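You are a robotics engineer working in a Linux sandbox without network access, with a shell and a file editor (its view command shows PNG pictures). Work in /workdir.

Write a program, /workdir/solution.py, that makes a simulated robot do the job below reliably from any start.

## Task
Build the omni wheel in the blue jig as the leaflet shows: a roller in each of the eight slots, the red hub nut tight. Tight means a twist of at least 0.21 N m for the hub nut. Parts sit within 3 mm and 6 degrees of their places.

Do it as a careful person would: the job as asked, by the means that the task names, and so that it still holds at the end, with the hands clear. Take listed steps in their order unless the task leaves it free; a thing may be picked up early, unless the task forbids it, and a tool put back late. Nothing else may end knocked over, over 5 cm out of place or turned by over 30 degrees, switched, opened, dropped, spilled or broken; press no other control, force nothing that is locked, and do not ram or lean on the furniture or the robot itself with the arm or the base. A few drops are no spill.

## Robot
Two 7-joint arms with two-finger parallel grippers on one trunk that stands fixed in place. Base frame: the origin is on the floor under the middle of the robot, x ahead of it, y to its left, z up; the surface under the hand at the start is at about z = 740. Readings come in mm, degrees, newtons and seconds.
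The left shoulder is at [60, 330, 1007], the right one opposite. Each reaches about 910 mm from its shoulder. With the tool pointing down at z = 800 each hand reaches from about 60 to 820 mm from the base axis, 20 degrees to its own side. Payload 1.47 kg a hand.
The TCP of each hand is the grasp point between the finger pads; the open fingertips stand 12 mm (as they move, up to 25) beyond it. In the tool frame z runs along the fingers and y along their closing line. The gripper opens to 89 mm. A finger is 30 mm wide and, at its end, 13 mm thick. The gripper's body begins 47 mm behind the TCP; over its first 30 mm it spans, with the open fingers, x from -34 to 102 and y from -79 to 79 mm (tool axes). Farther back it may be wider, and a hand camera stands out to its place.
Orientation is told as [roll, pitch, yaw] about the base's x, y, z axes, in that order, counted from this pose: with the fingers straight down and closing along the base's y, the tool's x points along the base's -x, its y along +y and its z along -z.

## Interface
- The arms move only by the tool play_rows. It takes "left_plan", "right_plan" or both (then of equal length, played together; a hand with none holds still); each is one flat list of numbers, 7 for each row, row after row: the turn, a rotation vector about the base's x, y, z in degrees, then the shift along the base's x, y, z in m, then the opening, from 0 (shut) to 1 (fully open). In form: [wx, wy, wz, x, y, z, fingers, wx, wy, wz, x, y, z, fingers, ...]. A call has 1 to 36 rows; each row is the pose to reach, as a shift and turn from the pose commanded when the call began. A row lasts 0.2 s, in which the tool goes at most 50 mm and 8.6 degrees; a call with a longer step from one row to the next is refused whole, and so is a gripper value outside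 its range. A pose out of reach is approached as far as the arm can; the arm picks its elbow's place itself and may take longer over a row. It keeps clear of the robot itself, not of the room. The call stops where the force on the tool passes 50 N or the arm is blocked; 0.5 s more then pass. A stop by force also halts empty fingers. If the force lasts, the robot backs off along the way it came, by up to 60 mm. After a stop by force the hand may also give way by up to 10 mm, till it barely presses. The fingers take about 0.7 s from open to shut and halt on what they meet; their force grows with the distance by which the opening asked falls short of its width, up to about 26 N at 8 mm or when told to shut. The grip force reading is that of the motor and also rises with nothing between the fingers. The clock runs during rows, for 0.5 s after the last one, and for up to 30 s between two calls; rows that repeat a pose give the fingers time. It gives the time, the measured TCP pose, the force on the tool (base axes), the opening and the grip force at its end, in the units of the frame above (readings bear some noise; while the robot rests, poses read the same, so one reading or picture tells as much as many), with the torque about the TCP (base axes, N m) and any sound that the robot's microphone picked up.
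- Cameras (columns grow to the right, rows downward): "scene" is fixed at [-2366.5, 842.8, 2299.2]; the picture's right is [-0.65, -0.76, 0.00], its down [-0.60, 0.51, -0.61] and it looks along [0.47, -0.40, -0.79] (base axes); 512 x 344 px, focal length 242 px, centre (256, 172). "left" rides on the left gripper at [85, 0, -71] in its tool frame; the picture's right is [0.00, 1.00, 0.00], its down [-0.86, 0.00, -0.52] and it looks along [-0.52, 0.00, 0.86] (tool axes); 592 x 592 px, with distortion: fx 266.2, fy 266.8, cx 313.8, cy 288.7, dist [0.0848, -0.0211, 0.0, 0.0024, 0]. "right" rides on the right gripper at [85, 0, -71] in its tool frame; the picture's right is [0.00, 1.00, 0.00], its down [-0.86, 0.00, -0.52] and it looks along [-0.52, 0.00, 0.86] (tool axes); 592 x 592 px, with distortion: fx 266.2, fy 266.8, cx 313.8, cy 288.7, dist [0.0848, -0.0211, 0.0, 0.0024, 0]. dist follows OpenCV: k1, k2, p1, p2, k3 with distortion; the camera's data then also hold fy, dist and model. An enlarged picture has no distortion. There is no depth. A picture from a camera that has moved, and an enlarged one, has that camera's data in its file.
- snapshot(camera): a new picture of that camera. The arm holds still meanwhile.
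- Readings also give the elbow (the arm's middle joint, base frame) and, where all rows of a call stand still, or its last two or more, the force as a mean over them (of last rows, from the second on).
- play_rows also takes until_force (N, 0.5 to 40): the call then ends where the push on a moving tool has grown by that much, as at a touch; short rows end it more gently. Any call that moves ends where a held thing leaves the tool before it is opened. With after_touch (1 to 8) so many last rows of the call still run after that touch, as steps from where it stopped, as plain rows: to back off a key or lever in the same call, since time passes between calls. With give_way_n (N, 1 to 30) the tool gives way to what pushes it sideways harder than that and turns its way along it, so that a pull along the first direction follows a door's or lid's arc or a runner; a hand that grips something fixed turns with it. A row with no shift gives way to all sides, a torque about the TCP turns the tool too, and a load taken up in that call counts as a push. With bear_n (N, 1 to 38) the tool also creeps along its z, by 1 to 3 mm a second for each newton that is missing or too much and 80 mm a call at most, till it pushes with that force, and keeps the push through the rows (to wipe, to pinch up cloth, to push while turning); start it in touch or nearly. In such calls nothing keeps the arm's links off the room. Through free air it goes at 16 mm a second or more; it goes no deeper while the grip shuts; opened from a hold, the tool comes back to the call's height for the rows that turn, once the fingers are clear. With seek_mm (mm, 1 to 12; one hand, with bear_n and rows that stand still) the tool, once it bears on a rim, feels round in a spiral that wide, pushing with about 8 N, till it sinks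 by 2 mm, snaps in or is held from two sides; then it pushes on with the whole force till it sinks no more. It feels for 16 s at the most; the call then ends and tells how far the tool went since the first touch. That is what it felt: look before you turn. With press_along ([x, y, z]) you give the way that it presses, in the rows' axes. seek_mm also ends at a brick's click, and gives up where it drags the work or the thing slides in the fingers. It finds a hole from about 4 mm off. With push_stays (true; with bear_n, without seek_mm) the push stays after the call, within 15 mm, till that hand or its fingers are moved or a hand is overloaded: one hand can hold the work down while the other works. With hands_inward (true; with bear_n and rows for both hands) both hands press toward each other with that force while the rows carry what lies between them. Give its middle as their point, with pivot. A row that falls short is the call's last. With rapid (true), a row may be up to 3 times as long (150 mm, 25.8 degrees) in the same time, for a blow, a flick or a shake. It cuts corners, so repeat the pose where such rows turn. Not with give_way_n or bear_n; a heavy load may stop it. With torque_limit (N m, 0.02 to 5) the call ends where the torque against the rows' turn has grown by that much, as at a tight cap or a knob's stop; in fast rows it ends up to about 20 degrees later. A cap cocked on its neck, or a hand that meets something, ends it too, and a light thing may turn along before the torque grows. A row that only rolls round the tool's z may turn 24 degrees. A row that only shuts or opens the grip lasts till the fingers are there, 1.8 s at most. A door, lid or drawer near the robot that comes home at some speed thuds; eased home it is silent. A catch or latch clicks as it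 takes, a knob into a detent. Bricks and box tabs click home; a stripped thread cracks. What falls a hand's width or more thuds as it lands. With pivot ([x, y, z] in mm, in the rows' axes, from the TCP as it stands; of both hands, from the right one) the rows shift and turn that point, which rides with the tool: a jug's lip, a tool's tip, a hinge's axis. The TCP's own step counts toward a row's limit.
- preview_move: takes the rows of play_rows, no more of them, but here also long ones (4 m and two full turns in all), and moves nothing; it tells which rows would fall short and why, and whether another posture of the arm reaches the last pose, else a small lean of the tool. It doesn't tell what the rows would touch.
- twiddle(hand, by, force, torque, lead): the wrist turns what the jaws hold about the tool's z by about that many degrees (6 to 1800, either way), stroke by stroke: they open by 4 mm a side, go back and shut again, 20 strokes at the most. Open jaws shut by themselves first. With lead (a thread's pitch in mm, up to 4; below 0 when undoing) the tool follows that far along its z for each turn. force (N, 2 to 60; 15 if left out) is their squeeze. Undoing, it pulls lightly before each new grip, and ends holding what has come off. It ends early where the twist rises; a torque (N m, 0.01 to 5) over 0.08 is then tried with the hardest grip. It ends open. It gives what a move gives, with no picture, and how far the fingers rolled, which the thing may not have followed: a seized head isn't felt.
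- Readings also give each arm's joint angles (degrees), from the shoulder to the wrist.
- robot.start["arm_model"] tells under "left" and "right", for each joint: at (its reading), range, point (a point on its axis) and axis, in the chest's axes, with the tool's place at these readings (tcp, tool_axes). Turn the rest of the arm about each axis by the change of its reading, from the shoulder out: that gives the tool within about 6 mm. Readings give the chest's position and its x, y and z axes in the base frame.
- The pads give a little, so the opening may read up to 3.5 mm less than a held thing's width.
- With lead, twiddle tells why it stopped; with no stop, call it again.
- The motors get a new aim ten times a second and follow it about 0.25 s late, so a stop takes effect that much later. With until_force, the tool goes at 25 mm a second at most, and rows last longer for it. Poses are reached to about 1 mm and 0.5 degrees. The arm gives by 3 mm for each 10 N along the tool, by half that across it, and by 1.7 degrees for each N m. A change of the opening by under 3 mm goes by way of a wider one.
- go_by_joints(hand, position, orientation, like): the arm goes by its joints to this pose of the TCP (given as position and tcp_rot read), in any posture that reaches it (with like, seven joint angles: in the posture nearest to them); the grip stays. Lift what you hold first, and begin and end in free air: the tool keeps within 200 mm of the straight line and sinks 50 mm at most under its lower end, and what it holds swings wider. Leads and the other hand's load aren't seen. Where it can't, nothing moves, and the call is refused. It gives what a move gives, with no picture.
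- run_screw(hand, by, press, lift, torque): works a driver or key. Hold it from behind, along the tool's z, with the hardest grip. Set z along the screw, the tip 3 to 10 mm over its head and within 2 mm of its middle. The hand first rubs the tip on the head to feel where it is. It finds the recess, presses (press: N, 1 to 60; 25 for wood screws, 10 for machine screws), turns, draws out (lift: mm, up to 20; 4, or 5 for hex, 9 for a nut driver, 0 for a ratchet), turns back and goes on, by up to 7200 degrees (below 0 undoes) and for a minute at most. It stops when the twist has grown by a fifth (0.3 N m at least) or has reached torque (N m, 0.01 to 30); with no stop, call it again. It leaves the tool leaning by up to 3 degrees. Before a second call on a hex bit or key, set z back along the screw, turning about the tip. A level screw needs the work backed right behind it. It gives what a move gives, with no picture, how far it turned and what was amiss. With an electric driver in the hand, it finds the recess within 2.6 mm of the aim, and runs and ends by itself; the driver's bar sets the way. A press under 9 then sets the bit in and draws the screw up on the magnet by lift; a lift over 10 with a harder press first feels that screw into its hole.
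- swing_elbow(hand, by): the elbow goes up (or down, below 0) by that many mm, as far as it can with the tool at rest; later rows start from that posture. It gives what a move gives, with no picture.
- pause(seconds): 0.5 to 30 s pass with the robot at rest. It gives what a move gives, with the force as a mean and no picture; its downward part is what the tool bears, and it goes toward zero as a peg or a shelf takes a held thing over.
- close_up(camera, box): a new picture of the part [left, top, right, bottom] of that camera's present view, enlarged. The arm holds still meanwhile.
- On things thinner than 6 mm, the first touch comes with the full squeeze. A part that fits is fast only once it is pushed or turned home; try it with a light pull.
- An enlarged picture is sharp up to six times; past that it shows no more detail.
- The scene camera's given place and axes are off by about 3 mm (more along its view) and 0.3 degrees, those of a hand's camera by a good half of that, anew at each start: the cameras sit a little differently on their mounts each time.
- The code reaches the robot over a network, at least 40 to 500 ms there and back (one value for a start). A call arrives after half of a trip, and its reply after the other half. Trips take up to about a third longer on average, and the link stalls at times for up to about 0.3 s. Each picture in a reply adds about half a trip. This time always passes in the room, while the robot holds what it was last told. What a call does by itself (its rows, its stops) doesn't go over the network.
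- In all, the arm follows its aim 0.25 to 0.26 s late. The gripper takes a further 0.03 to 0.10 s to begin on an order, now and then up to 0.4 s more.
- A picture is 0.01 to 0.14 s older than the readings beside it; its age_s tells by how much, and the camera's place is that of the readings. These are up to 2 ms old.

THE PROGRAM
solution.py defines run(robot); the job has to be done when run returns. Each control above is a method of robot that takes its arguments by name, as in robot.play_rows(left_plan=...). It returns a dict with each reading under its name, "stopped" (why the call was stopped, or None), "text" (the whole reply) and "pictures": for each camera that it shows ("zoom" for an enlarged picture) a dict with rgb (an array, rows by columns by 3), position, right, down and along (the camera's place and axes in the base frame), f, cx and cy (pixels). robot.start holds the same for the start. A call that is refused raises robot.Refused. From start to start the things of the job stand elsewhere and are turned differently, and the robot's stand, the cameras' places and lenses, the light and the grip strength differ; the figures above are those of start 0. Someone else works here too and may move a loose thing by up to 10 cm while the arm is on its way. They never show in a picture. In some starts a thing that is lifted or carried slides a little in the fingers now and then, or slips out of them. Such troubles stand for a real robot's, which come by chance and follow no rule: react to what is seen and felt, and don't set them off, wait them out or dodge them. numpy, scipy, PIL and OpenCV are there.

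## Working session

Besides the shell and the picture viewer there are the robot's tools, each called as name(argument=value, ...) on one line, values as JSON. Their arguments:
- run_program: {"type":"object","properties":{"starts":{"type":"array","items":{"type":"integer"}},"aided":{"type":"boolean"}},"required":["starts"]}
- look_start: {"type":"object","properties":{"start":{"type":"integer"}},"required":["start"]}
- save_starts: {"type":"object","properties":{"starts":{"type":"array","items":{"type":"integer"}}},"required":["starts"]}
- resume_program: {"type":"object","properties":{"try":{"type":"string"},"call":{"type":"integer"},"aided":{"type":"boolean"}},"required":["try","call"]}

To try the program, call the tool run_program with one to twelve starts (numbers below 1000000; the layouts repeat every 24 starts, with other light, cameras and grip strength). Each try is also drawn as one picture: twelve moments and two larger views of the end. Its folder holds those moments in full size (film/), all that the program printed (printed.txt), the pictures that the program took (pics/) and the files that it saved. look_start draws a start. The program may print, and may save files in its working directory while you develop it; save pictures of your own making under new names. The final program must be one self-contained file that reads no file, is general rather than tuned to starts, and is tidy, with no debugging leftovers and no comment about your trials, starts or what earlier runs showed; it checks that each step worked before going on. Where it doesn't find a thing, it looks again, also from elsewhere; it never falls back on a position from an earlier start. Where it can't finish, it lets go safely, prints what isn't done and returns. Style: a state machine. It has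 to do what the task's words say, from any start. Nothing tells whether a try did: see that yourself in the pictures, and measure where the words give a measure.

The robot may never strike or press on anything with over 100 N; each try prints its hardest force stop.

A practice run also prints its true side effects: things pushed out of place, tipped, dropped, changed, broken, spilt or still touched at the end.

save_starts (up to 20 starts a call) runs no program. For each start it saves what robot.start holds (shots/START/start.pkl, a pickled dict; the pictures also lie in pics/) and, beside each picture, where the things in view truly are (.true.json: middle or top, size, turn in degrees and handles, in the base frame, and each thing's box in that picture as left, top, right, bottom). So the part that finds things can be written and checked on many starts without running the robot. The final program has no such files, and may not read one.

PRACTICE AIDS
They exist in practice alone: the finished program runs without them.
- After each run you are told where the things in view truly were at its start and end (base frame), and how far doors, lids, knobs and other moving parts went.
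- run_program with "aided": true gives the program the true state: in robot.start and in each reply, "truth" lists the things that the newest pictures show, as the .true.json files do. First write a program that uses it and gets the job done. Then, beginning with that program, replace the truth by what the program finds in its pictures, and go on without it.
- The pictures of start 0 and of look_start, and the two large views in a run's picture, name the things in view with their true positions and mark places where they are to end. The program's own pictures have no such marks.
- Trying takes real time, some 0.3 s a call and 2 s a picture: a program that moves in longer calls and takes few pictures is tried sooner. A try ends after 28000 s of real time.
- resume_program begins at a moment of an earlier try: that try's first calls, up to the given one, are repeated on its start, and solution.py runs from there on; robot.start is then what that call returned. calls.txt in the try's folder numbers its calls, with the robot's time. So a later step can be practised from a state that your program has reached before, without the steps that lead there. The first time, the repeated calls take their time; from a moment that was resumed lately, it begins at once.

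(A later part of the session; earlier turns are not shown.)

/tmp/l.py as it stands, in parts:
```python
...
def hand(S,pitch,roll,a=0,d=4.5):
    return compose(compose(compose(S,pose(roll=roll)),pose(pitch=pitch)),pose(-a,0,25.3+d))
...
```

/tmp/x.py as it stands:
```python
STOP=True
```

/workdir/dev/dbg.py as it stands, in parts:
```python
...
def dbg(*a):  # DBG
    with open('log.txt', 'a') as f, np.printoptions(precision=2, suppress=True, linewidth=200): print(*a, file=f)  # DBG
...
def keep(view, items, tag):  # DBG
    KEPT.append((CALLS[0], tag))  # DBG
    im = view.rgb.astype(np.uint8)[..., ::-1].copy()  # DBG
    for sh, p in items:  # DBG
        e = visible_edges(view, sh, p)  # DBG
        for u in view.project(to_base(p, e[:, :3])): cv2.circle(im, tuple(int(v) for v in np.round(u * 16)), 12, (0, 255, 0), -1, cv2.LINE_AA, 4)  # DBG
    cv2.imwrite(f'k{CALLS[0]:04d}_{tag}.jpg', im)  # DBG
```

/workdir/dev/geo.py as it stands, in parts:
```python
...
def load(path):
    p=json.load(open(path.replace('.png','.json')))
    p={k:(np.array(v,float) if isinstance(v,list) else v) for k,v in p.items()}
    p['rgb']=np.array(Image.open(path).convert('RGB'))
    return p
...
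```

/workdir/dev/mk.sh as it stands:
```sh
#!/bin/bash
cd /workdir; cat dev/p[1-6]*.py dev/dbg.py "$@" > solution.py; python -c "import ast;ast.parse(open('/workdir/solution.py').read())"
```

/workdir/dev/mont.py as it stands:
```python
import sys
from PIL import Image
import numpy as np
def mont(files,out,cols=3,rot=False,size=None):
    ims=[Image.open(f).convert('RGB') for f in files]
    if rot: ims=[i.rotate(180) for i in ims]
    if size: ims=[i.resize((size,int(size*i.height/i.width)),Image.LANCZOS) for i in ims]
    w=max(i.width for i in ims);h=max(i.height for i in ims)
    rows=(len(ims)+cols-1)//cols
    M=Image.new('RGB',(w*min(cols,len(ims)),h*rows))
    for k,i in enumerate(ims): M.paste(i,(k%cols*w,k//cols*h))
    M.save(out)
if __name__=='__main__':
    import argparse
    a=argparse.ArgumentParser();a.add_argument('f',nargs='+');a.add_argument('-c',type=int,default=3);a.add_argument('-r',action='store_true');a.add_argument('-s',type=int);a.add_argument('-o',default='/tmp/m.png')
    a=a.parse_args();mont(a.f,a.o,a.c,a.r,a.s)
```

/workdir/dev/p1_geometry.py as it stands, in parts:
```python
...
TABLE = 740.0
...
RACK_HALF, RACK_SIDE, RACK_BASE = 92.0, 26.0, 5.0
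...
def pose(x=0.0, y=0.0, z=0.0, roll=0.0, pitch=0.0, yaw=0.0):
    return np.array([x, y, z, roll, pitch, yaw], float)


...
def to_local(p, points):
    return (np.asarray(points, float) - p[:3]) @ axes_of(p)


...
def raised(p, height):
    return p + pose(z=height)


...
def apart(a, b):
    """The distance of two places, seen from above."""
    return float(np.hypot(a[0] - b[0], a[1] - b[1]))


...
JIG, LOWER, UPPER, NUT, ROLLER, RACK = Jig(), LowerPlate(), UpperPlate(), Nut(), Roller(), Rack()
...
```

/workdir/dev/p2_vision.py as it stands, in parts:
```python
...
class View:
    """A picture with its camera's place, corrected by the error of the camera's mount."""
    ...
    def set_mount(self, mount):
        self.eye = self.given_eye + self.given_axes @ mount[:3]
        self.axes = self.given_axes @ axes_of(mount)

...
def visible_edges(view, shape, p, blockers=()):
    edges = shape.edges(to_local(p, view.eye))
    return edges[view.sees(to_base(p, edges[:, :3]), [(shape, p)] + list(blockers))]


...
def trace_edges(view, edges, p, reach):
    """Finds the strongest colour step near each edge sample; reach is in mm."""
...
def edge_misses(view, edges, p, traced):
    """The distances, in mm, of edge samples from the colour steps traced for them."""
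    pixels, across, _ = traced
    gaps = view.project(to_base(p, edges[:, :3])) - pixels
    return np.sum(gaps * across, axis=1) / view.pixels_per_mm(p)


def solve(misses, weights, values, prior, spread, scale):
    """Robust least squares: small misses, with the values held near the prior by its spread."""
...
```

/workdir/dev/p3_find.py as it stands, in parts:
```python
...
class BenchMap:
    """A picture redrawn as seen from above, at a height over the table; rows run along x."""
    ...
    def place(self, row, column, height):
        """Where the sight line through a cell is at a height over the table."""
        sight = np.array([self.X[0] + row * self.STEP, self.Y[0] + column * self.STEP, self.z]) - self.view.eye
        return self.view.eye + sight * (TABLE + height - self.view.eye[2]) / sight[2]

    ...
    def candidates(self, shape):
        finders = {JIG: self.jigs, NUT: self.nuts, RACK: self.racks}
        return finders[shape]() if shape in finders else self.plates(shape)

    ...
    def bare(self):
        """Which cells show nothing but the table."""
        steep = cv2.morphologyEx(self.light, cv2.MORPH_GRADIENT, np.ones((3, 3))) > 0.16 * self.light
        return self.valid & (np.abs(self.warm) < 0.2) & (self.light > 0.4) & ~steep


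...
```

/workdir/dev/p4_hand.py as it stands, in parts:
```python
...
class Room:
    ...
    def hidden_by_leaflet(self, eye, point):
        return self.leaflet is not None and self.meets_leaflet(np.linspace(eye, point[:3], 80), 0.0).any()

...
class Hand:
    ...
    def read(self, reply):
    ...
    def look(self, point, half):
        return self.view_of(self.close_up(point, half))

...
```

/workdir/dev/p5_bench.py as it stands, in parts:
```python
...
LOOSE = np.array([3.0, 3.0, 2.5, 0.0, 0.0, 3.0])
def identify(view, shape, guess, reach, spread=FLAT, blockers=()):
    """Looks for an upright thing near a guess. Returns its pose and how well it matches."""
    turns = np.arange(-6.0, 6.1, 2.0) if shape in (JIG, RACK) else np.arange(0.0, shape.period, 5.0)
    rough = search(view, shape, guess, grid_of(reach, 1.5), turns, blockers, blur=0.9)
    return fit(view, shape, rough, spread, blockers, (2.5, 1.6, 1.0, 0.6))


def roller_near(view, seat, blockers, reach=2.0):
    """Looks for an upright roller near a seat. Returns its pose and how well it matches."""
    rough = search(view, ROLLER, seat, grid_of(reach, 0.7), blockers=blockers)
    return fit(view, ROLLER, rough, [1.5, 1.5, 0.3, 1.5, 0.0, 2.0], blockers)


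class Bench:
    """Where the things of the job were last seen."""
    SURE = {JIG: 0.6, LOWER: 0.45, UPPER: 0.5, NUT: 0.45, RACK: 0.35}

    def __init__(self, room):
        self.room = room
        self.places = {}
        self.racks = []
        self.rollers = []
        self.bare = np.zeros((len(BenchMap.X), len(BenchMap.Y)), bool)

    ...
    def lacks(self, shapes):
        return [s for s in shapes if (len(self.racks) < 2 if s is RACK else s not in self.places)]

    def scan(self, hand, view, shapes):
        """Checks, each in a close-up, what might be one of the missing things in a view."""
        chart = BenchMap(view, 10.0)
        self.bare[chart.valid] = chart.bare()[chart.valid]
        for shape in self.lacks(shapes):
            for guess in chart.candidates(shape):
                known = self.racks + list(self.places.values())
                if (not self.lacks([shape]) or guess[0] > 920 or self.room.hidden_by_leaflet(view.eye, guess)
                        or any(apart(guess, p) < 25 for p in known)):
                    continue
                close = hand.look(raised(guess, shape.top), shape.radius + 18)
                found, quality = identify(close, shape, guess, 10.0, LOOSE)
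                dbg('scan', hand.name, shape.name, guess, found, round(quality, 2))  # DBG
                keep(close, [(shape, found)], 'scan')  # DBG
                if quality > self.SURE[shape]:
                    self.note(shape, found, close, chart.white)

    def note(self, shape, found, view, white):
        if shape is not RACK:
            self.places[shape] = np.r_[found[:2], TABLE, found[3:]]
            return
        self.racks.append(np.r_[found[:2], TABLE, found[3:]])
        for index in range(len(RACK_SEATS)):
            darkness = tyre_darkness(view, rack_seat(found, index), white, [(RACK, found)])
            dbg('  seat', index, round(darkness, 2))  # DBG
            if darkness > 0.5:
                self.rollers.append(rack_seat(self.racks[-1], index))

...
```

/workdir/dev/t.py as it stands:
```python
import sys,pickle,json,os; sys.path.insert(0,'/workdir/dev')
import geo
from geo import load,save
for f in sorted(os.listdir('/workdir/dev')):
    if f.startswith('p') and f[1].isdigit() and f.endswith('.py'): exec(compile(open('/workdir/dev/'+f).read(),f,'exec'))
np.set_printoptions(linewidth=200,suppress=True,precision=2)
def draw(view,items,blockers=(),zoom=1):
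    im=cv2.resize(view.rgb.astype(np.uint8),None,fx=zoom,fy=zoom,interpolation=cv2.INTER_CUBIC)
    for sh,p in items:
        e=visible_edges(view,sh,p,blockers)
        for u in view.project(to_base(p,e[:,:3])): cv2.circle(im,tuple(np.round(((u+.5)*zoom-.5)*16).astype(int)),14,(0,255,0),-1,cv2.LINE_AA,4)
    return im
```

```bash
cd /workdir; grep -v '^  #' runs/009_start0/log.txt; ls runs/009_start0; python dev/mont.py runs/009_start0/k*scan.jpg -c 5 -s 300
```

```text
STATE SURVEY 0
leaflet [ 874.95 -110.    740.      0.      0.     19.5 ]
scan left jig [677.53  50.   740.     0.     0.     0.  ] [678.93  49.69 736.98   0.     0.     0.02] 1.0
scan left lower plate [572.94 157.93 740.     0.     0.     0.  ] [578.92 156.06 722.38   0.     0.    13.52] 0.56
scan left rack [ 675.19 -185.76  740.      0.      0.    -78.  ] [ 679.32 -191.26  737.66    0.     -0.    -76.83] 0.83
  seat 0 0.89
  seat 1 0.83
  seat 2 0.83
  seat 3 0.56
scan left rack [ 659.11 -127.46  740.      0.      0.    -75.  ] [ 666.92 -137.68  737.39    0.     -0.    -76.85] 0.43
  seat 0 0.11
  seat 1 0.5
  seat 2 0.5
  seat 3 0.58
scan left upper plate [580.76 -11.39 740.     0.     0.     0.  ] [581.25  -7.65 747.87  -0.    -0.    31.11] 0.24
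scan left upper plate [ 541.97 -135.93  740.      0.      0.      0.  ] [ 537.7  -143.35  739.61   -0.      0.     14.62] 0.12
scan left upper plate [846.17 323.44 740.     0.     0.     0.  ] [854.29 324.2  739.3    0.     0.    40.09] 0.09
scan left hub nut [715.38 331.73 740.     0.     0.     0.  ] [716.2  332.1  736.9   -0.     0.    10.67] 0.77
scan right upper plate [588.94   5.21 740.     0.     0.     0.  ] [584.26   7.09 743.83   0.    -0.    34.71] 0.24
scan right upper plate [ 697.14 -233.64  740.      0.      0.      0.  ] [ 690.54 -229.77  738.4     0.      0.     30.5 ] 0.1
scan right upper plate [ 554.23 -231.6   740.      0.      0.      0.  ] [ 553.1  -237.42  739.21   -0.      0.     15.44] 0.12
scan right upper plate [ 544.03 -145.86  740.      0.      0.      0.  ] [ 541.05 -145.79  741.04    0.     -0.     15.09] 0.12
scan left upper plate [843.33 340.59 740.     0.     0.     0.  ] [852.62 330.95 741.39   0.    -0.    29.86] 0.09
scan left upper plate [ 693.88 -240.83  740.      0.      0.      0.  ] [ 692.54 -248.63  739.62   -0.     -0.     20.29] 0.12
scan left upper plate [ 552.62 -240.83  740.      0.      0.      0.  ] [ 550.67 -233.29  738.49   -0.      0.      9.49] 0.1
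scan left upper plate [ 538.29 -144.61  740.      0.      0.      0.  ] [ 539.61 -143.36  737.12    0.     -0.     19.67] 0.08
scan left upper plate [640.65   8.94 740.     0.     0.     0.  ] [641.62   2.3  741.72   0.    -0.    29.73] 0.08
scan right upper plate [ 697.98 -238.24  740.      0.      0.      0.  ] [ 686.8  -227.29  741.65   -0.      0.     35.29] 0.11
scan right upper plate [ 554.69 -234.14  740.      0.      0.      0.  ] [ 551.56 -227.5   739.17    0.      0.      5.2 ] 0.09
scan right upper plate [ 540.36 -148.17  740.      0.      0.      0.  ] [ 540.34 -141.42  738.38    0.      0.      5.01] 0.13
scan right upper plate [644.76  17.63 740.     0.     0.     0.  ] [636.02  11.76 740.82   0.    -0.    20.53] 0.09
scan right upper plate [ 556.46 -229.54  740.      0.      0.      0.  ] [ 553.65 -231.79  737.72   -0.      0.      8.68] 0.13
scan right upper plate [ 695.64 -229.54  740.      0.      0.      0.  ] [ 692.31 -233.28  737.8    -0.      0.      8.82] 0.12
scan left upper plate [690.82  91.49 740.     0.     0.     0.  ] [693.75  96.07 737.74   0.     0.    30.81] 0.05
scan right upper plate [ 547.02 -239.47  740.      0.      0.      0.  ] [ 554.05 -234.28  737.73   -0.      0.     26.43] 0.1
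scan right upper plate [ 694.94 -237.41  740.      0.      0.      0.  ] [ 693.6  -232.5   740.82    0.     -0.     15.26] 0.1
scan right upper plate [ 538.8  -149.07  740.      0.      0.      0.  ] [ 541.97 -146.94  741.69    0.     -0.      9.69] 0.15
scan right upper plate [644.27  32.34 740.     0.     0.     0.  ] [642.66  33.81 740.74  -0.     0.    35.01] 0.11
scan right upper plate [ 547.77 -240.74  740.      0.      0.      0.  ] [ 551.07 -239.54  740.02    0.     -0.     -0.55] 0.12
scan right upper plate [ 537.51 -148.34  740.      0.      0.      0.  ] [ 528.3  -150.27  739.2    -0.     -0.     24.84] 0.14
scan right upper plate [ 691.5  -242.79  740.      0.      0.      0.  ] [ 690.43 -231.5   740.83    0.     -0.     13.83] 0.14
TROUBLE not found: upper plate
STATE RECOVER 59
calls.txt
film
film.png
k0005_scan.jpg
k0006_scan.jpg
k0007_scan.jpg
k0008_scan.jpg
k0009_scan.jpg
k0010_scan.jpg
k0011_scan.jpg
k0012_scan.jpg
k0013_scan.jpg
k0014_scan.jpg
k0015_scan.jpg
k0016_scan.jpg
k0020_scan.jpg
k0021_scan.jpg
k0022_scan.jpg
k0023_scan.jpg
k0024_scan.jpg
k0028_scan.jpg
k0029_scan.jpg
k0030_scan.jpg
k0031_scan.jpg
k0038_scan.jpg
k0039_scan.jpg
k0043_scan.jpg
k0047_scan.jpg
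k0048_scan.jpg
k0049_scan.jpg
k0056_scan.jpg
k0057_scan.jpg
k0058_scan.jpg
k0059_scan.jpg
log.txt
pics
printed.txt
solution.py
```

View /tmp/m.png

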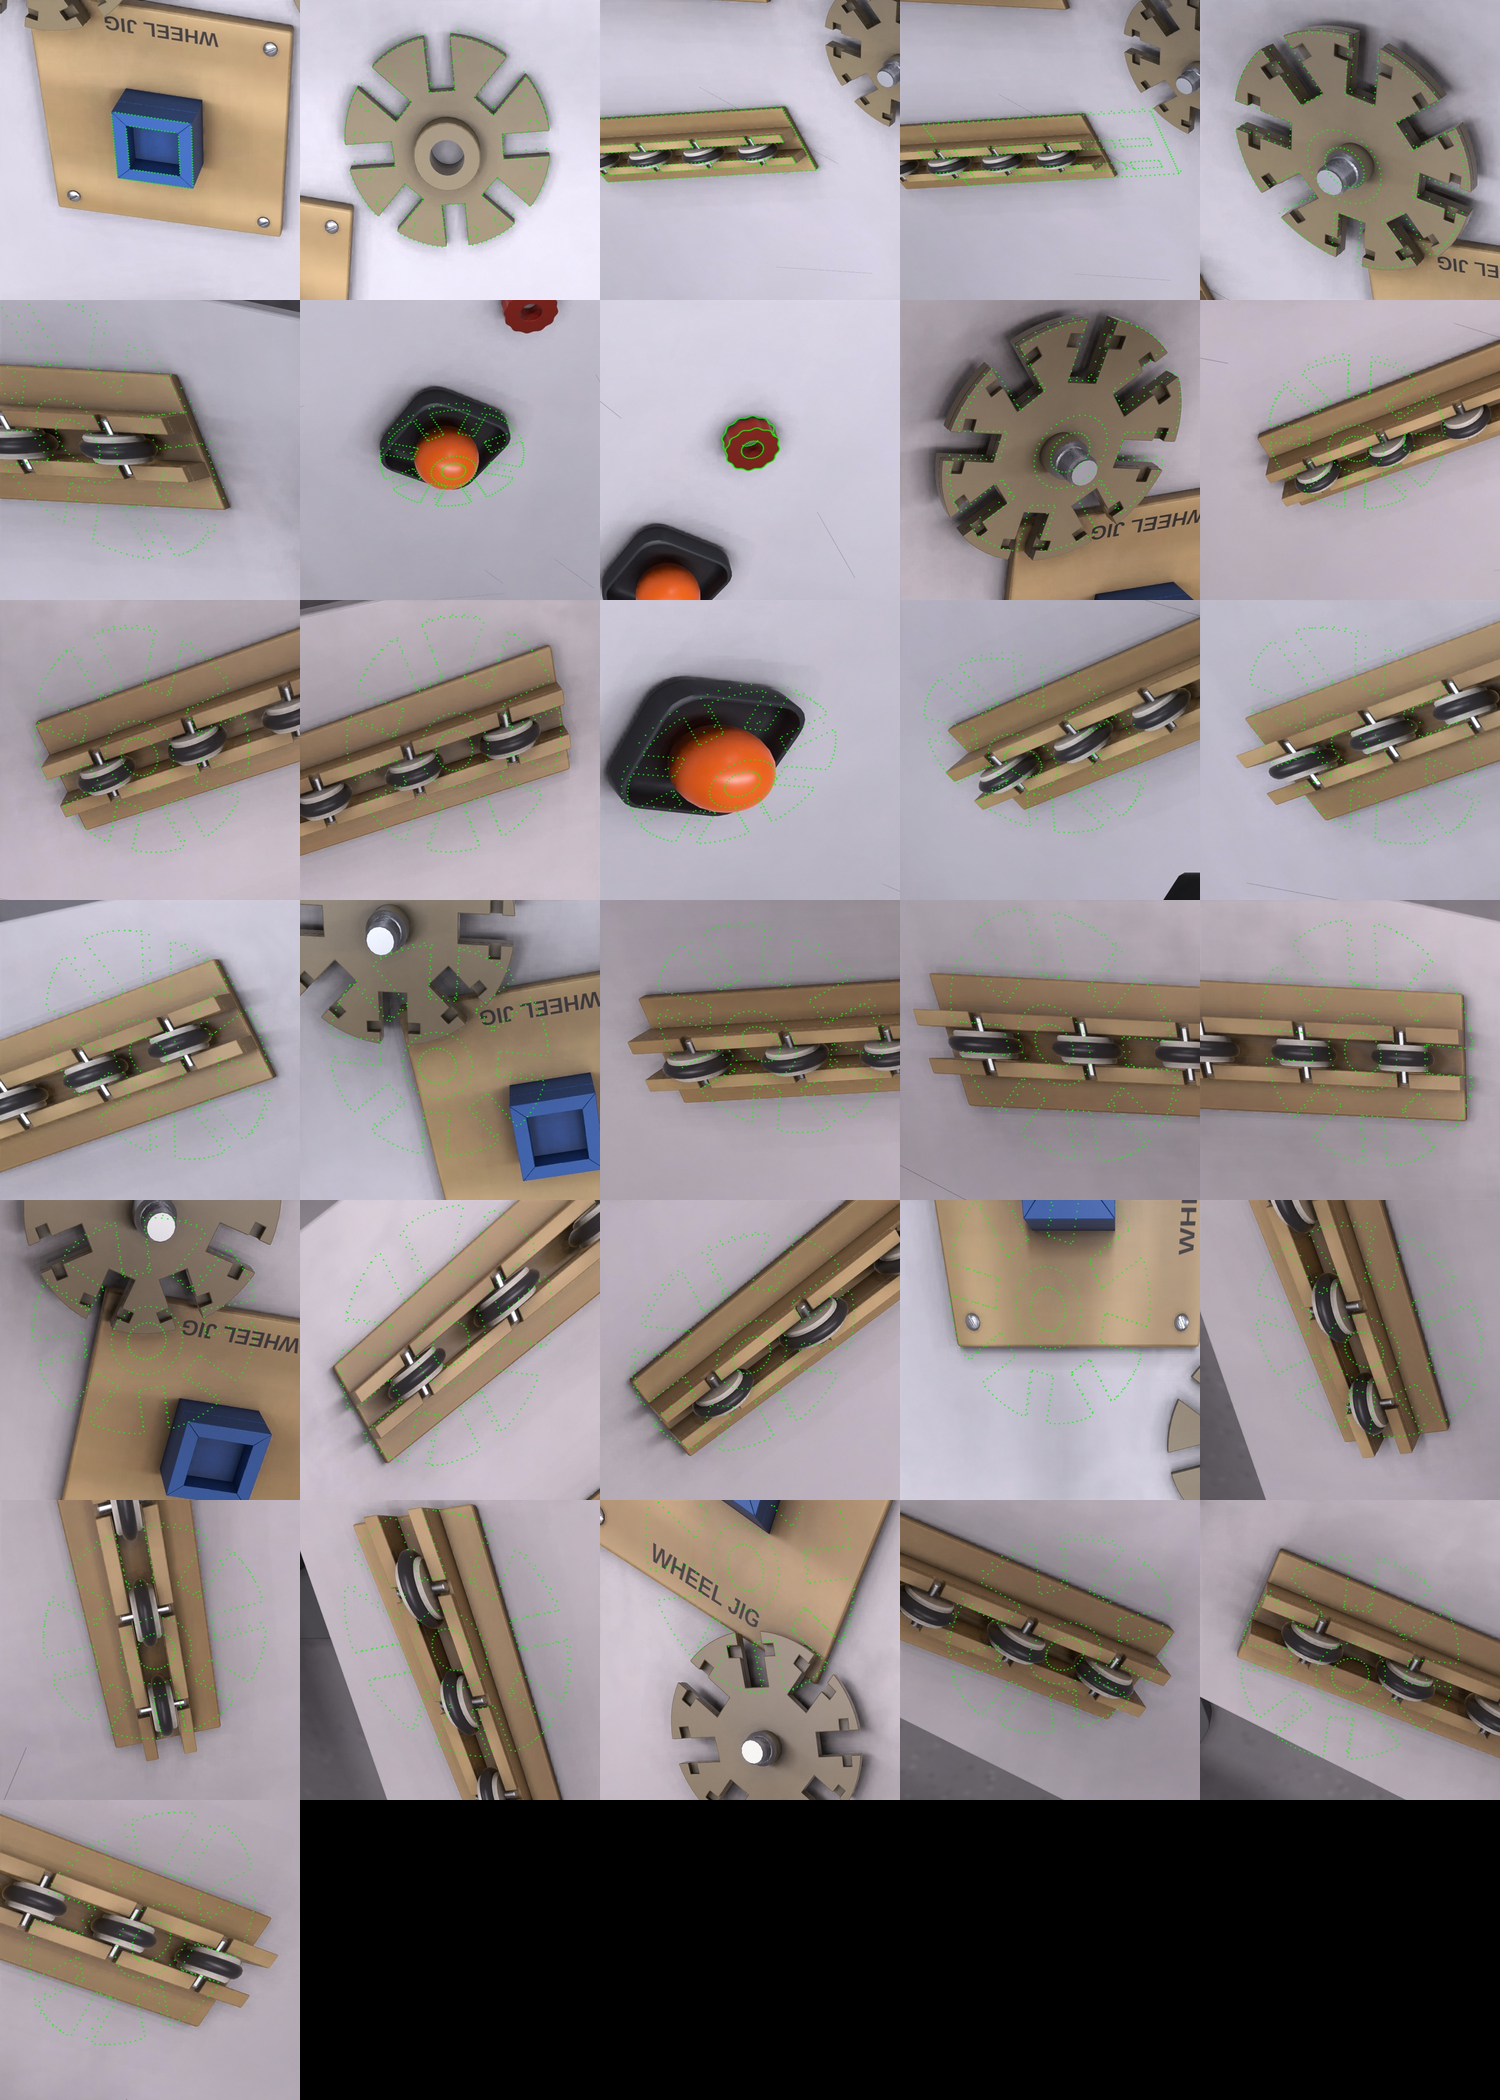

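```bash
cd /workdir; cat > /tmp/c3.py <<'E'
exec(open('/workdir/dev/t.py').read())
D=pickle.load(open('runs/008_start0/data.pkl','rb'))
def joint(sets,reaches=(3,2,1.2,0.8,0.5,0.4),fs=0.02):
    views={n:[View(p) for p in D[n]] for n,_,_ in sets}
    for vs in views.values():
        for v in vs: v.f0=v.focal.copy()
    x0=np.r_[np.zeros(6),np.concatenate([g for _,_,g in sets]),0.]
    spread=np.r_[2.5,2.5,2.5,.25,.25,.25,np.tile([3,3,.3,.1,.1,3],len(sets)),fs*100]
    x=x0.copy()
    def setx(x):
        for vs in views.values():
            for v in vs: v.set_mount(x[:6]); v.focal=v.f0*(1+x[-1]/100)
    for reach in reaches:
        setx(x); data=[]
        for i,(n,sh,g) in enumerate(sets):
            p=x[6+6*i:12+6*i]
            for v in views[n]:
                e=visible_edges(v,sh,p); data.append((i,v,e,trace_edges(v,e,p,reach)))
        def misses(x):
            setx(x)
            return np.concatenate([edge_misses(v,e,x[6+6*i:12+6*i],t) for i,v,e,t in data])
        w=np.concatenate([t[2] for *_,t in data])
        x=solve(misses,w,x,x0,spread,reach/2)
    r=misses(x); print('mount',x[:6],'f%',x[-1].round(2),'rms',np.sqrt(np.average(r**2,weights=w)).round(3))
    for i,(n,_,_) in enumerate(sets): print('  ',n,x[6+6*i:12+6*i])
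for fs in (.02,1e-6):
  joint([('jigL',JIG,pose(680.1,50.5,740)),('lower',LOWER,pose(580.8,-2.8,740,yaw=-57.7)),('upper',UPPER,pose(581.2,156.4,740,yaw=58.7)),('nut',NUT,pose(717.2,331.8,740,yaw=-79.3))],fs=fs)
  joint([('jigR',JIG,pose(679.2,50.4,740)),('rack',RACK,pose(545.7,-188.4,740,yaw=-82.7)),('roller',ROLLER,pose(542.8,-166.3,761,yaw=-82.7))],fs=fs)
print([ (p['f'],p['cx'],p['cy']) for p in D['jigL']])
E
python /tmp/c3.py; ls runs/009_start0/pics | head; cat runs/009_start0/pics/*5_zoom.json | head -c 600
```

```text
mount [-0.27  0.19 -0.59 -0.3   0.12 -0.05] f% 0.43 rms 0.144
   jigL [680.16  50.49 739.6    0.02   0.01   0.04]
   lower [580.79  -2.75 739.74   0.01  -0.03 -57.58]
   upper [581.19 156.41 739.82   0.    -0.01  58.66]
   nut [717.12 331.84 740.18   0.04  -0.   -79.13]
mount [-1.18 -2.96  2.61  0.06 -0.17  0.13] f% 0.14 rms 0.148
   jigR [679.4   50.27 740.06  -0.03   0.07  -0.05]
   rack [ 545.63 -188.38  740.23    0.09   -0.    -82.85]
   roller [ 542.78 -166.25  760.64    0.      0.    -82.69]
mount [-0.27  0.33  0.12 -0.26  0.12 -0.05] f% 0.0 rms 0.145
   jigL [680.16  50.49 739.61   0.02   0.01   0.05]
   lower [580.79  -2.75 739.76   0.01  -0.03 -57.58]
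   upper [581.18 156.4  739.83   0.01  -0.01  58.66]
   nut [717.12 331.84 740.19   0.03   0.   -79.11]
mount [-1.18 -2.95  2.84  0.06 -0.17  0.13] f% 0.0 rms 0.147
   jigR [679.4   50.27 740.05  -0.03   0.07  -0.05]
   rack [ 545.63 -188.38  740.23    0.09   -0.    -82.85]
   roller [ 542.78 -166.25  760.67    0.01    0.    -82.68]
[(1458.5, 308.9, 968.3), (1432.9, 308.7, 976.6), (1432.9, 308.7, 976.6), (1433.9, 314.2, 972.1), (1432.9, 308.7, 971.6), (1613.8, 307.2, 389.9)]
000_left.json
000_left.png
000_right.json
000_right.png
000_scene.json
000_scene.png
003_left.json
003_left.png
004_right.json
004_right.png
{"position": [445.5, 154.8, 1134.4], "right": [-0.169, 0.9856, 0.0001], "down": [0.7437, 0.1275, 0.6563], "along": [0.6468, 0.111, -0.7545], "f": 1632.6, "cx": 868.1, "cy": 608.2, "age_s": 0.019}{"position": [444.4, -152.8, 1135.5], "right": [0.1755, 0.9845, -0.0014], "down": [0.7424, -0.1313, 0.657], "along": [0.6466, -0.1163, -0.7539], "f": 1560.9, "cx": -466.2, "cy": 1022.3, "age_s": 0.033}{"position": [525.7, 55.1, 1088.8], "right": [0.1686, 0.9857, 0.0017], "down": [0.843, -0.145, 0.5179], "along": [0.5108, -0.0859, -0.8554], "f": 1362.0, "cx": 1479.5, "cy": 758.1, "age_s": 0.019}
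```

```bash
cd /workdir; python - <<'E'
s=open('dev/p5_bench.py').read()
a=s.index('    def scan(self'); b=s.index('    def note(self')
s=s[:a]+'''    def taken(self, place):
        """Whether a thing that is already known lies there."""
        on_rack = any(np.all(np.abs(to_local(rack, place[:3])[:2]) < [RACK_HALF + 10, RACK_SIDE + 5]) for rack in self.racks)
        return on_rack or any(apart(place, p) < 25 for p in self.places.values())

    def scan(self, hand, view, shapes, most_slant=52.0):
        """Checks, each in a close-up, what might be one of the missing things in a view."""
        chart = BenchMap(view, 10.0)
        self.bare[chart.valid] = chart.bare()[chart.valid]
        for kinds in ((JIG,), (RACK,), (LOWER, UPPER), (NUT,)):
            for guess in chart.candidates(kinds[0]) if set(kinds) & set(self.lacks(shapes)) else ():
                slant = np.degrees(np.arctan2(apart(guess, view.eye), view.eye[2] - TABLE))
                if (not set(kinds) & set(self.lacks(shapes)) or guess[0] > 920 or slant > most_slant
                        or self.taken(guess) or self.room.hidden_by_leaflet(view.eye, guess)):
                    continue
                close = hand.look(raised(guess, kinds[0].top), kinds[0].radius + 18)
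                fits = [(shape, *identify(close, shape, chart.shifted(guess, kinds[0], shape), 12.0, LOOSE)) for shape in kinds]
                shape, found, quality = max(fits, key=lambda f: f[2] * (abs(f[1][2] - TABLE) < 7))
                dbg('scan', hand.name, shape.name, guess[:2], found, [round(f[2], 2) for f in fits])  # DBG
                keep(close, [(shape, found)], 'scan')  # DBG
                if quality > self.SURE[shape] and abs(found[2] - TABLE) < 7 and shape in self.lacks(shapes):
                    self.note(shape, found, close, chart.white)

'''+s[b:]
s=s.replace("RACK: 0.35}","RACK: 0.55}")
s=s.replace("identify(close, shape, chart.shifted(guess, kinds[0], shape), 12.0, LOOSE)","identify(close, shape, along_sight(view.eye, guess, kinds[0].top, shape.top), 12.0, LOOSE)")
s=s.replace('''def roller_near(''','''def along_sight(eye, place, top, other_top):
    """Where a thing of another height stands, if its top is seen in the same direction."""
    share = (top - other_top) / (eye[2] - place[2] - top)
    return place + pose(*share * (place[:2] - eye[:2]))


def roller_near(''')
open('dev/p5_bench.py','w').write(s)
E
dev/mk.sh /tmp/x.py
```

```text
(no output)
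```

run_program(starts=[0])

```text
start 0: the program ran to its end; ended at 321 s after 172 calls; force stops 0; side effects: ow nut is still touched; picture: runs/010_start0/film.png
truly, at the start (base frame, mm): lower spoke plate middle [581.0, -4.0, 766.0], turned -58.0 degrees; upper spoke plate middle [581.0, 156.0, 748.0], turned 59.0 degrees; wheel roller middle [538.0, -123.0, 761.0], turned 7.0 degrees; wheel roller middle [544.0, -167.0, 761.0], turned 7.0 degrees; wheel roller middle [549.0, -211.0, 761.0], turned 7.0 degrees; wheel roller middle [555.0, -254.0, 761.0], turned 7.0 degrees; wheel roller middle [666.0, -126.0, 761.0], turned 13.0 degrees; wheel roller middle [676.0, -169.0, 761.0], turned 13.0 degrees; wheel roller middle [686.0, -212.0, 761.0], turned 13.0 degrees; wheel roller middle [696.0, -255.0, 761.0], turned 13.0 degrees; hub nut middle [717.0, 331.0, 746.0], turned -79.0 degrees; roller rack middle [546.0, -189.0, 751.0], turned -83.0 degrees; roller rack middle [681.0, -191.0, 751.0], turned -77.0 degrees; leaflet middle [968.0, -79.0, 873.0], turned -70.0 degrees
truly, at the end (base frame, mm): lower spoke plate middle [680.0, 50.0, 789.0], turned -90.0 degrees; upper spoke plate middle [680.0, 51.0, 794.0], turned 45.0 degrees; wheel roller middle [680.0, 8.0, 784.0], turned 0.0 degrees; wheel roller middle [650.0, 21.0, 784.0], turned -45.0 degrees; wheel roller middle [680.0, 93.0, 783.0], turned 0.0 degrees; wheel roller middle [638.0, 51.0, 784.0], turned 90.0 degrees; wheel roller middle [651.0, 81.0, 783.0], turned 45.0 degrees; wheel roller middle [710.0, 81.0, 783.0], turned -45.0 degrees; wheel roller middle [722.0, 51.0, 784.0], turned 90.0 degrees; hub nut middle [680.0, 51.0, 819.0], turned -79.0 degrees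; roller rack middle [679.0, -192.0, 751.0], turned -77.0 degrees; roller rack middle [545.0, -189.0, 751.0], turned -83.0 degrees; leaflet middle [968.0, -79.0, 873.0], turned -70.0 degrees; orange ball middle [835.0, 312.0, 765.0], turned 157.0 degrees; ball dish middle [835.0, 312.0, 749.0], turned -107.0 degrees
Not done: tightening, the last check
```

```bash
cd /workdir; grep -v '^  #' runs/010_start0/log.txt | head -120
```

```text
STATE SURVEY 0
leaflet [ 874.95 -110.    740.      0.      0.     19.5 ]
scan left jig [677.53  50.  ] [678.93  49.68 736.98   0.     0.     0.02] [1.0]
scan left rack [ 675.19 -185.76] [ 679.31 -191.3   737.67    0.     -0.    -76.84] [0.84]
  seat 0 0.83
  seat 1 0.83
  seat 2 0.83
  seat 3 0.56
scan left upper plate [572.94 157.93] [579.22 156.1  738.48  -0.     0.    13.55] [0.58, 0.93]
scan left lower plate [574.9   -4.19] [578.38  -3.03 738.91   0.     0.    32.41] [0.92, 0.23]
scan left hub nut [715.38 331.73] [716.2  332.13 736.89  -0.     0.    10.69] [0.77]
scan right rack [ 546.53 -188.18] [ 546.44 -186.94  744.13    0.     -0.    -82.64] [0.81]
  seat 0 0.89
  seat 1 0.94
  seat 2 0.94
  seat 3 0.89
STATE CALIBRATE 10
calibrate right [679.4   50.36 740.     0.     0.     0.11] [-1.49 -3.22  2.79 -0.08 -0.05 -0.03] 1.0
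calibrate left [680.19  50.5  739.98   0.     0.    -0.03] [ 0.12  0.15 -0.18 -0.35  0.03 -0.03] 0.9950658082962036
STATE TAKE_LOWER 28
pick lower plate [578.38  -3.03 740.     0.     0.    32.41] [580.95  -2.68 740.13   0.     0.    32.37] 0.92
STATE SET_LOWER 34
load lower plate [   0.82   -0.3   -51.07   -0.09    0.2  -177.73] -> [   0.07    0.52  -51.49    0.09    0.18 -177.76] 0.83
lowered [680.67  49.39 762.91  -0.12  -0.21   0.24] target [680.19  50.5  762.28   0.     0.    -0.03] [ 0.6 -0.6  1.3]
wheel left [680.5   50.86 763.18   0.04   0.01   0.23] 0.85
STATE TAKE_ROLLER 41
transfer right [ 537.98 -121.48  761.      0.     -0.    -82.64] 6 [  0.     0.   -28.95   0.     0.     0.  ] (180.0, np.float64(0.0), np.float64(0.0)) (180.0, np.float64(0.0), np.float64(0.0))
roller [ 537.98 -121.48  761.      0.     -0.    -82.64] [ 537.28 -122.65  761.02   -0.09   -0.    -82.6 ] 0.97
STATE SET_ROLLER 48
load roller [  0.15   0.   -28.88  -0.     0.    -0.  ] -> [ -0.54   0.67 -29.27   0.59   0.    -0.21] 0.89
wheel right [679.23  50.76 762.81  -0.    -0.     0.45] 0.79
set [1.1  0.02 0.62] [ 0.6 -3.   1.9]
seated [ 0.27 -0.38  0.1 ] [ 0.02 -0.   -0.01] 0.95
STATE TAKE_ROLLER 55
transfer right [ 664.27 -127.03  761.      0.     -0.    -76.84] 4 [  0.     0.   -28.95   0.     0.     0.  ] (180.0, np.float64(0.0), np.float64(0.0)) (0.0, np.float64(0.0), np.float64(0.0))
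roller [ 664.27 -127.03  761.      0.     -0.    -76.84] [ 664.69 -125.65  761.02    0.21   -0.    -76.55] 0.96
STATE SET_ROLLER 61
load roller [ -0.67   0.   -28.49   0.     0.     0.  ] -> [ -1.13   0.67 -29.07  -0.47  -0.    -0.05] 0.91
wheel right [679.26  50.73 762.75   0.     0.     0.24] 0.91
set [-0.37 -0.03 -1.01] [ 0.3 -0.4  0.9]
seated [-0.45 -1.07 -0.09] [ 0.25 -0.    0.18] 0.95
STATE TAKE_ROLLER 68
transfer right [ 543.62 -165.12  761.      0.     -0.    -82.64] 5 [  0.     0.   -28.95   0.     0.     0.  ] (0.0, np.float64(0.0), np.float64(0.0)) (0.0, np.float64(0.0), np.float64(0.0))
roller [ 543.62 -165.12  761.      0.     -0.    -82.64] [ 542.66 -166.49  761.11    0.04   -0.    -82.53] 0.98
STATE SET_ROLLER 74
load roller [  0.03   0.   -29.49   0.     0.    -0.  ] -> [  1.5    0.4  -30.32  -0.68  -0.    -0.32] 0.87
wheel right [679.23  50.55 762.75  -0.     0.    -0.55] 0.89
set [ 0.43  0.1  -0.87] [ 0.2 -0.8 -0.7]
seated [ 0.25 -1.53 -0.06] [ 0.35  0.   -0.08] 0.87
STATE TAKE_ROLLER 81
transfer right [ 674.29 -169.88  761.      0.     -0.    -76.84] 3 [  0.     0.   -28.95   0.     0.     0.  ] (0.0, np.float64(0.0), np.float64(0.0)) (180.0, np.float64(2.0), np.float64(0.0))
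roller [ 674.29 -169.88  761.      0.     -0.    -76.84] [ 675.24 -168.56  761.08   -0.27   -0.    -76.68] 0.96
STATE SET_ROLLER 87
load roller [  0.19  -0.   -29.32  -0.    -0.     0.  ] -> [  0.95   0.15 -29.59  -0.28   0.     0.75] 0.93
wheel right [679.34  50.29 762.79   0.    -0.    -1.67] 0.77
set [-0.07  0.11 -0.85] [ 0.6 -0.7  0.6]
seated [ 0.04  0.07 -0.11] [ 0.3  -0.    0.69] 0.98
STATE TAKE_ROLLER 94
transfer right [ 549.26 -208.75  761.      0.     -0.    -82.64] 2 [  8.     0.   -31.11   0.     0.     0.  ] (0.0, np.float64(0.0), np.float64(0.0)) (180.0, np.float64(0.0), np.float64(16.0))
roller [ 549.26 -208.75  761.      0.     -0.    -82.64] [ 547.94 -209.96  761.05    0.06   -0.    -82.35] 0.94
STATE SET_ROLLER 100
load roller [  8.19   0.   -31.43   0.    -0.     0.  ] -> [  8.48   0.05 -30.9   -0.14   0.     0.73] 0.91
wheel right [679.71  50.78 762.8    0.    -0.    -0.56] 0.79
set [-0.22  0.03 -0.44] [ 0.5 -0.6  0.8]
seated [-0.69  0.7  -0.11] [-0.05  0.    0.14] 0.96
STATE TAKE_ROLLER 107
transfer right [ 684.32 -212.72  761.      0.     -0.    -76.84] 1 [  8.     0.   -31.11   0.     0.     0.  ] (0.0, np.float64(0.0), np.float64(0.0)) (180.0, np.float64(0.0), np.float64(16.0))
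roller [ 684.32 -212.72  761.      0.     -0.    -76.84] [ 684.62 -209.74  761.11    0.7    -0.    -76.27] 0.71
STATE SET_ROLLER 113
load roller [  8.04   0.   -31.1    0.     0.     0.  ] -> [ 10.08  -0.09 -30.19  -0.39   0.     0.72] 0.89
wheel right [679.34  50.19 762.67   0.    -0.     0.15] 0.71
set [ 0.41 -0.71 -0.07] [ 1.  -0.5  1.2]
seated [-0.45  0.71  0.1 ] [-0.1   0.    0.88] 0.97
STATE TAKE_ROLLER 120
transfer right [ 694.34 -255.56  761.      0.     -0.    -76.84] 0 [ -8.     0.   -31.11   0.     0.     0.  ] (0.0, np.float64(0.0), np.float64(0.0)) (0.0, np.float64(0.0), np.float64(-16.0))
roller [ 694.34 -255.56  761.      0.     -0.    -76.84] [ 693.84 -254.67  760.96    0.06   -0.    -76.69] 0.97
STATE SET_ROLLER 126
load roller [ -7.78   0.   -30.85   0.    -0.    -0.  ] -> [ -6.65  -0.16 -31.54  -0.36   0.     0.48] 0.99
wheel right [679.48  50.03 762.72  -0.    -0.     1.04] 0.96
set [1.3  0.21 0.54] [ 2.1 -0.4  2. ]
seated [-0.58  0.17 -0.02] [ 0.02 -0.   -0.35] 0.98
STATE TAKE_ROLLER 133
transfer right [ 554.9  -252.39  761.      0.     -0.    -82.64] 7 [ -8.     0.   -31.11   0.     0.     0.  ] (0.0, np.float64(0.0), np.float64(0.0)) (0.0, np.float64(2.0), np.float64(-16.0))
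roller [ 554.9  -252.39  761.      0.     -0.    -82.64] [ 553.09 -253.78  760.97   -0.07   -0.    -82.55] 0.96
STATE SET_ROLLER 139
load roller [ -8.35  -0.   -30.98  -0.     0.    -0.  ] -> [ -7.35   0.08 -31.45   0.52   0.    -0.08] 0.96
wheel right [679.06  49.68 762.78  -0.    -0.     0.55] 0.92
set [ 0.49  0.35 -0.52] [ 0.8 -1.3  0.7]
seated [-1.06  0.05  0.03] [-0.33 -0.   -0.01] 0.85
STATE CHECK_ROLLERS 146
wheel left [680.    50.56 763.05   0.     0.     0.52] 0.89
check 0 [-0.09  0.49 -0.31] [-1.01 -0.    0.13] 0.81
check 1 [1.27 0.15 0.01] [-0.38 -0.   -0.79] 0.76
check 2 [-0.23  0.19 -0.16] [ 0.04  0.   -0.22] 0.82
check 3 [ 0.06 -0.46 -0.29] [ 0.27  0.   -0.09] 0.73
check 4 [ 0.06  0.51 -0.21] [ 0.32 -0.    0.91] 0.74
check 5 [-0.43 -0.5  -0.06] [ 0.14 -0.    0.43] 0.74
check 6 [ 0.35 -0.21 -0.27] [-2.17 -0.   -0.52] 0.74
check 7 [-0.56 -0.38 -0.1 ] [-0.2   0.   -0.49] 0.77
STATE TAKE_UPPER 149
pick upper plate [579.22 156.1  740.    -0.     0.    13.55] [581.11 156.25 740.05   0.     0.    13.6 ] 0.9
STATE SET_UPPER 155
load upper plate [   0.25   -0.07  -33.25    0.13    0.05 -156.6 ] -> [  -0.25    0.27  -33.36    0.17   -0.06 -156.59] 0.88
lowered [680.52  50.12 785.84  -0.22  -0.22   0.42] target [680.    50.56 786.05   0.     0.     0.52] [ 0.2 -1.6  3.2]
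upper [680.61  51.03 786.32   0.01  -0.05   0.48] [680.    50.56 786.05   0.     0.     0.52] 0.84
STATE TAKE_NUT 162
pick hub nut [716.2  332.13 740.    -0.     0.    10.69] [717.26 331.63 740.24  -0.     0.    10.76] 0.87
STATE START_NUT 168
load hub nut [   0.38    0.23  -27.56   -0.21    0.24 -149.64] -> [   0.13    0.06  -27.47    1.15   -0.5  -149.02] 0.81
lowered [680.37  50.34 813.04  -0.1    0.14  10.68] target [680.61  51.03 815.05   0.     0.    10.52] [-1.3 -0.9  1.1]
STATE LEAVE 172
```

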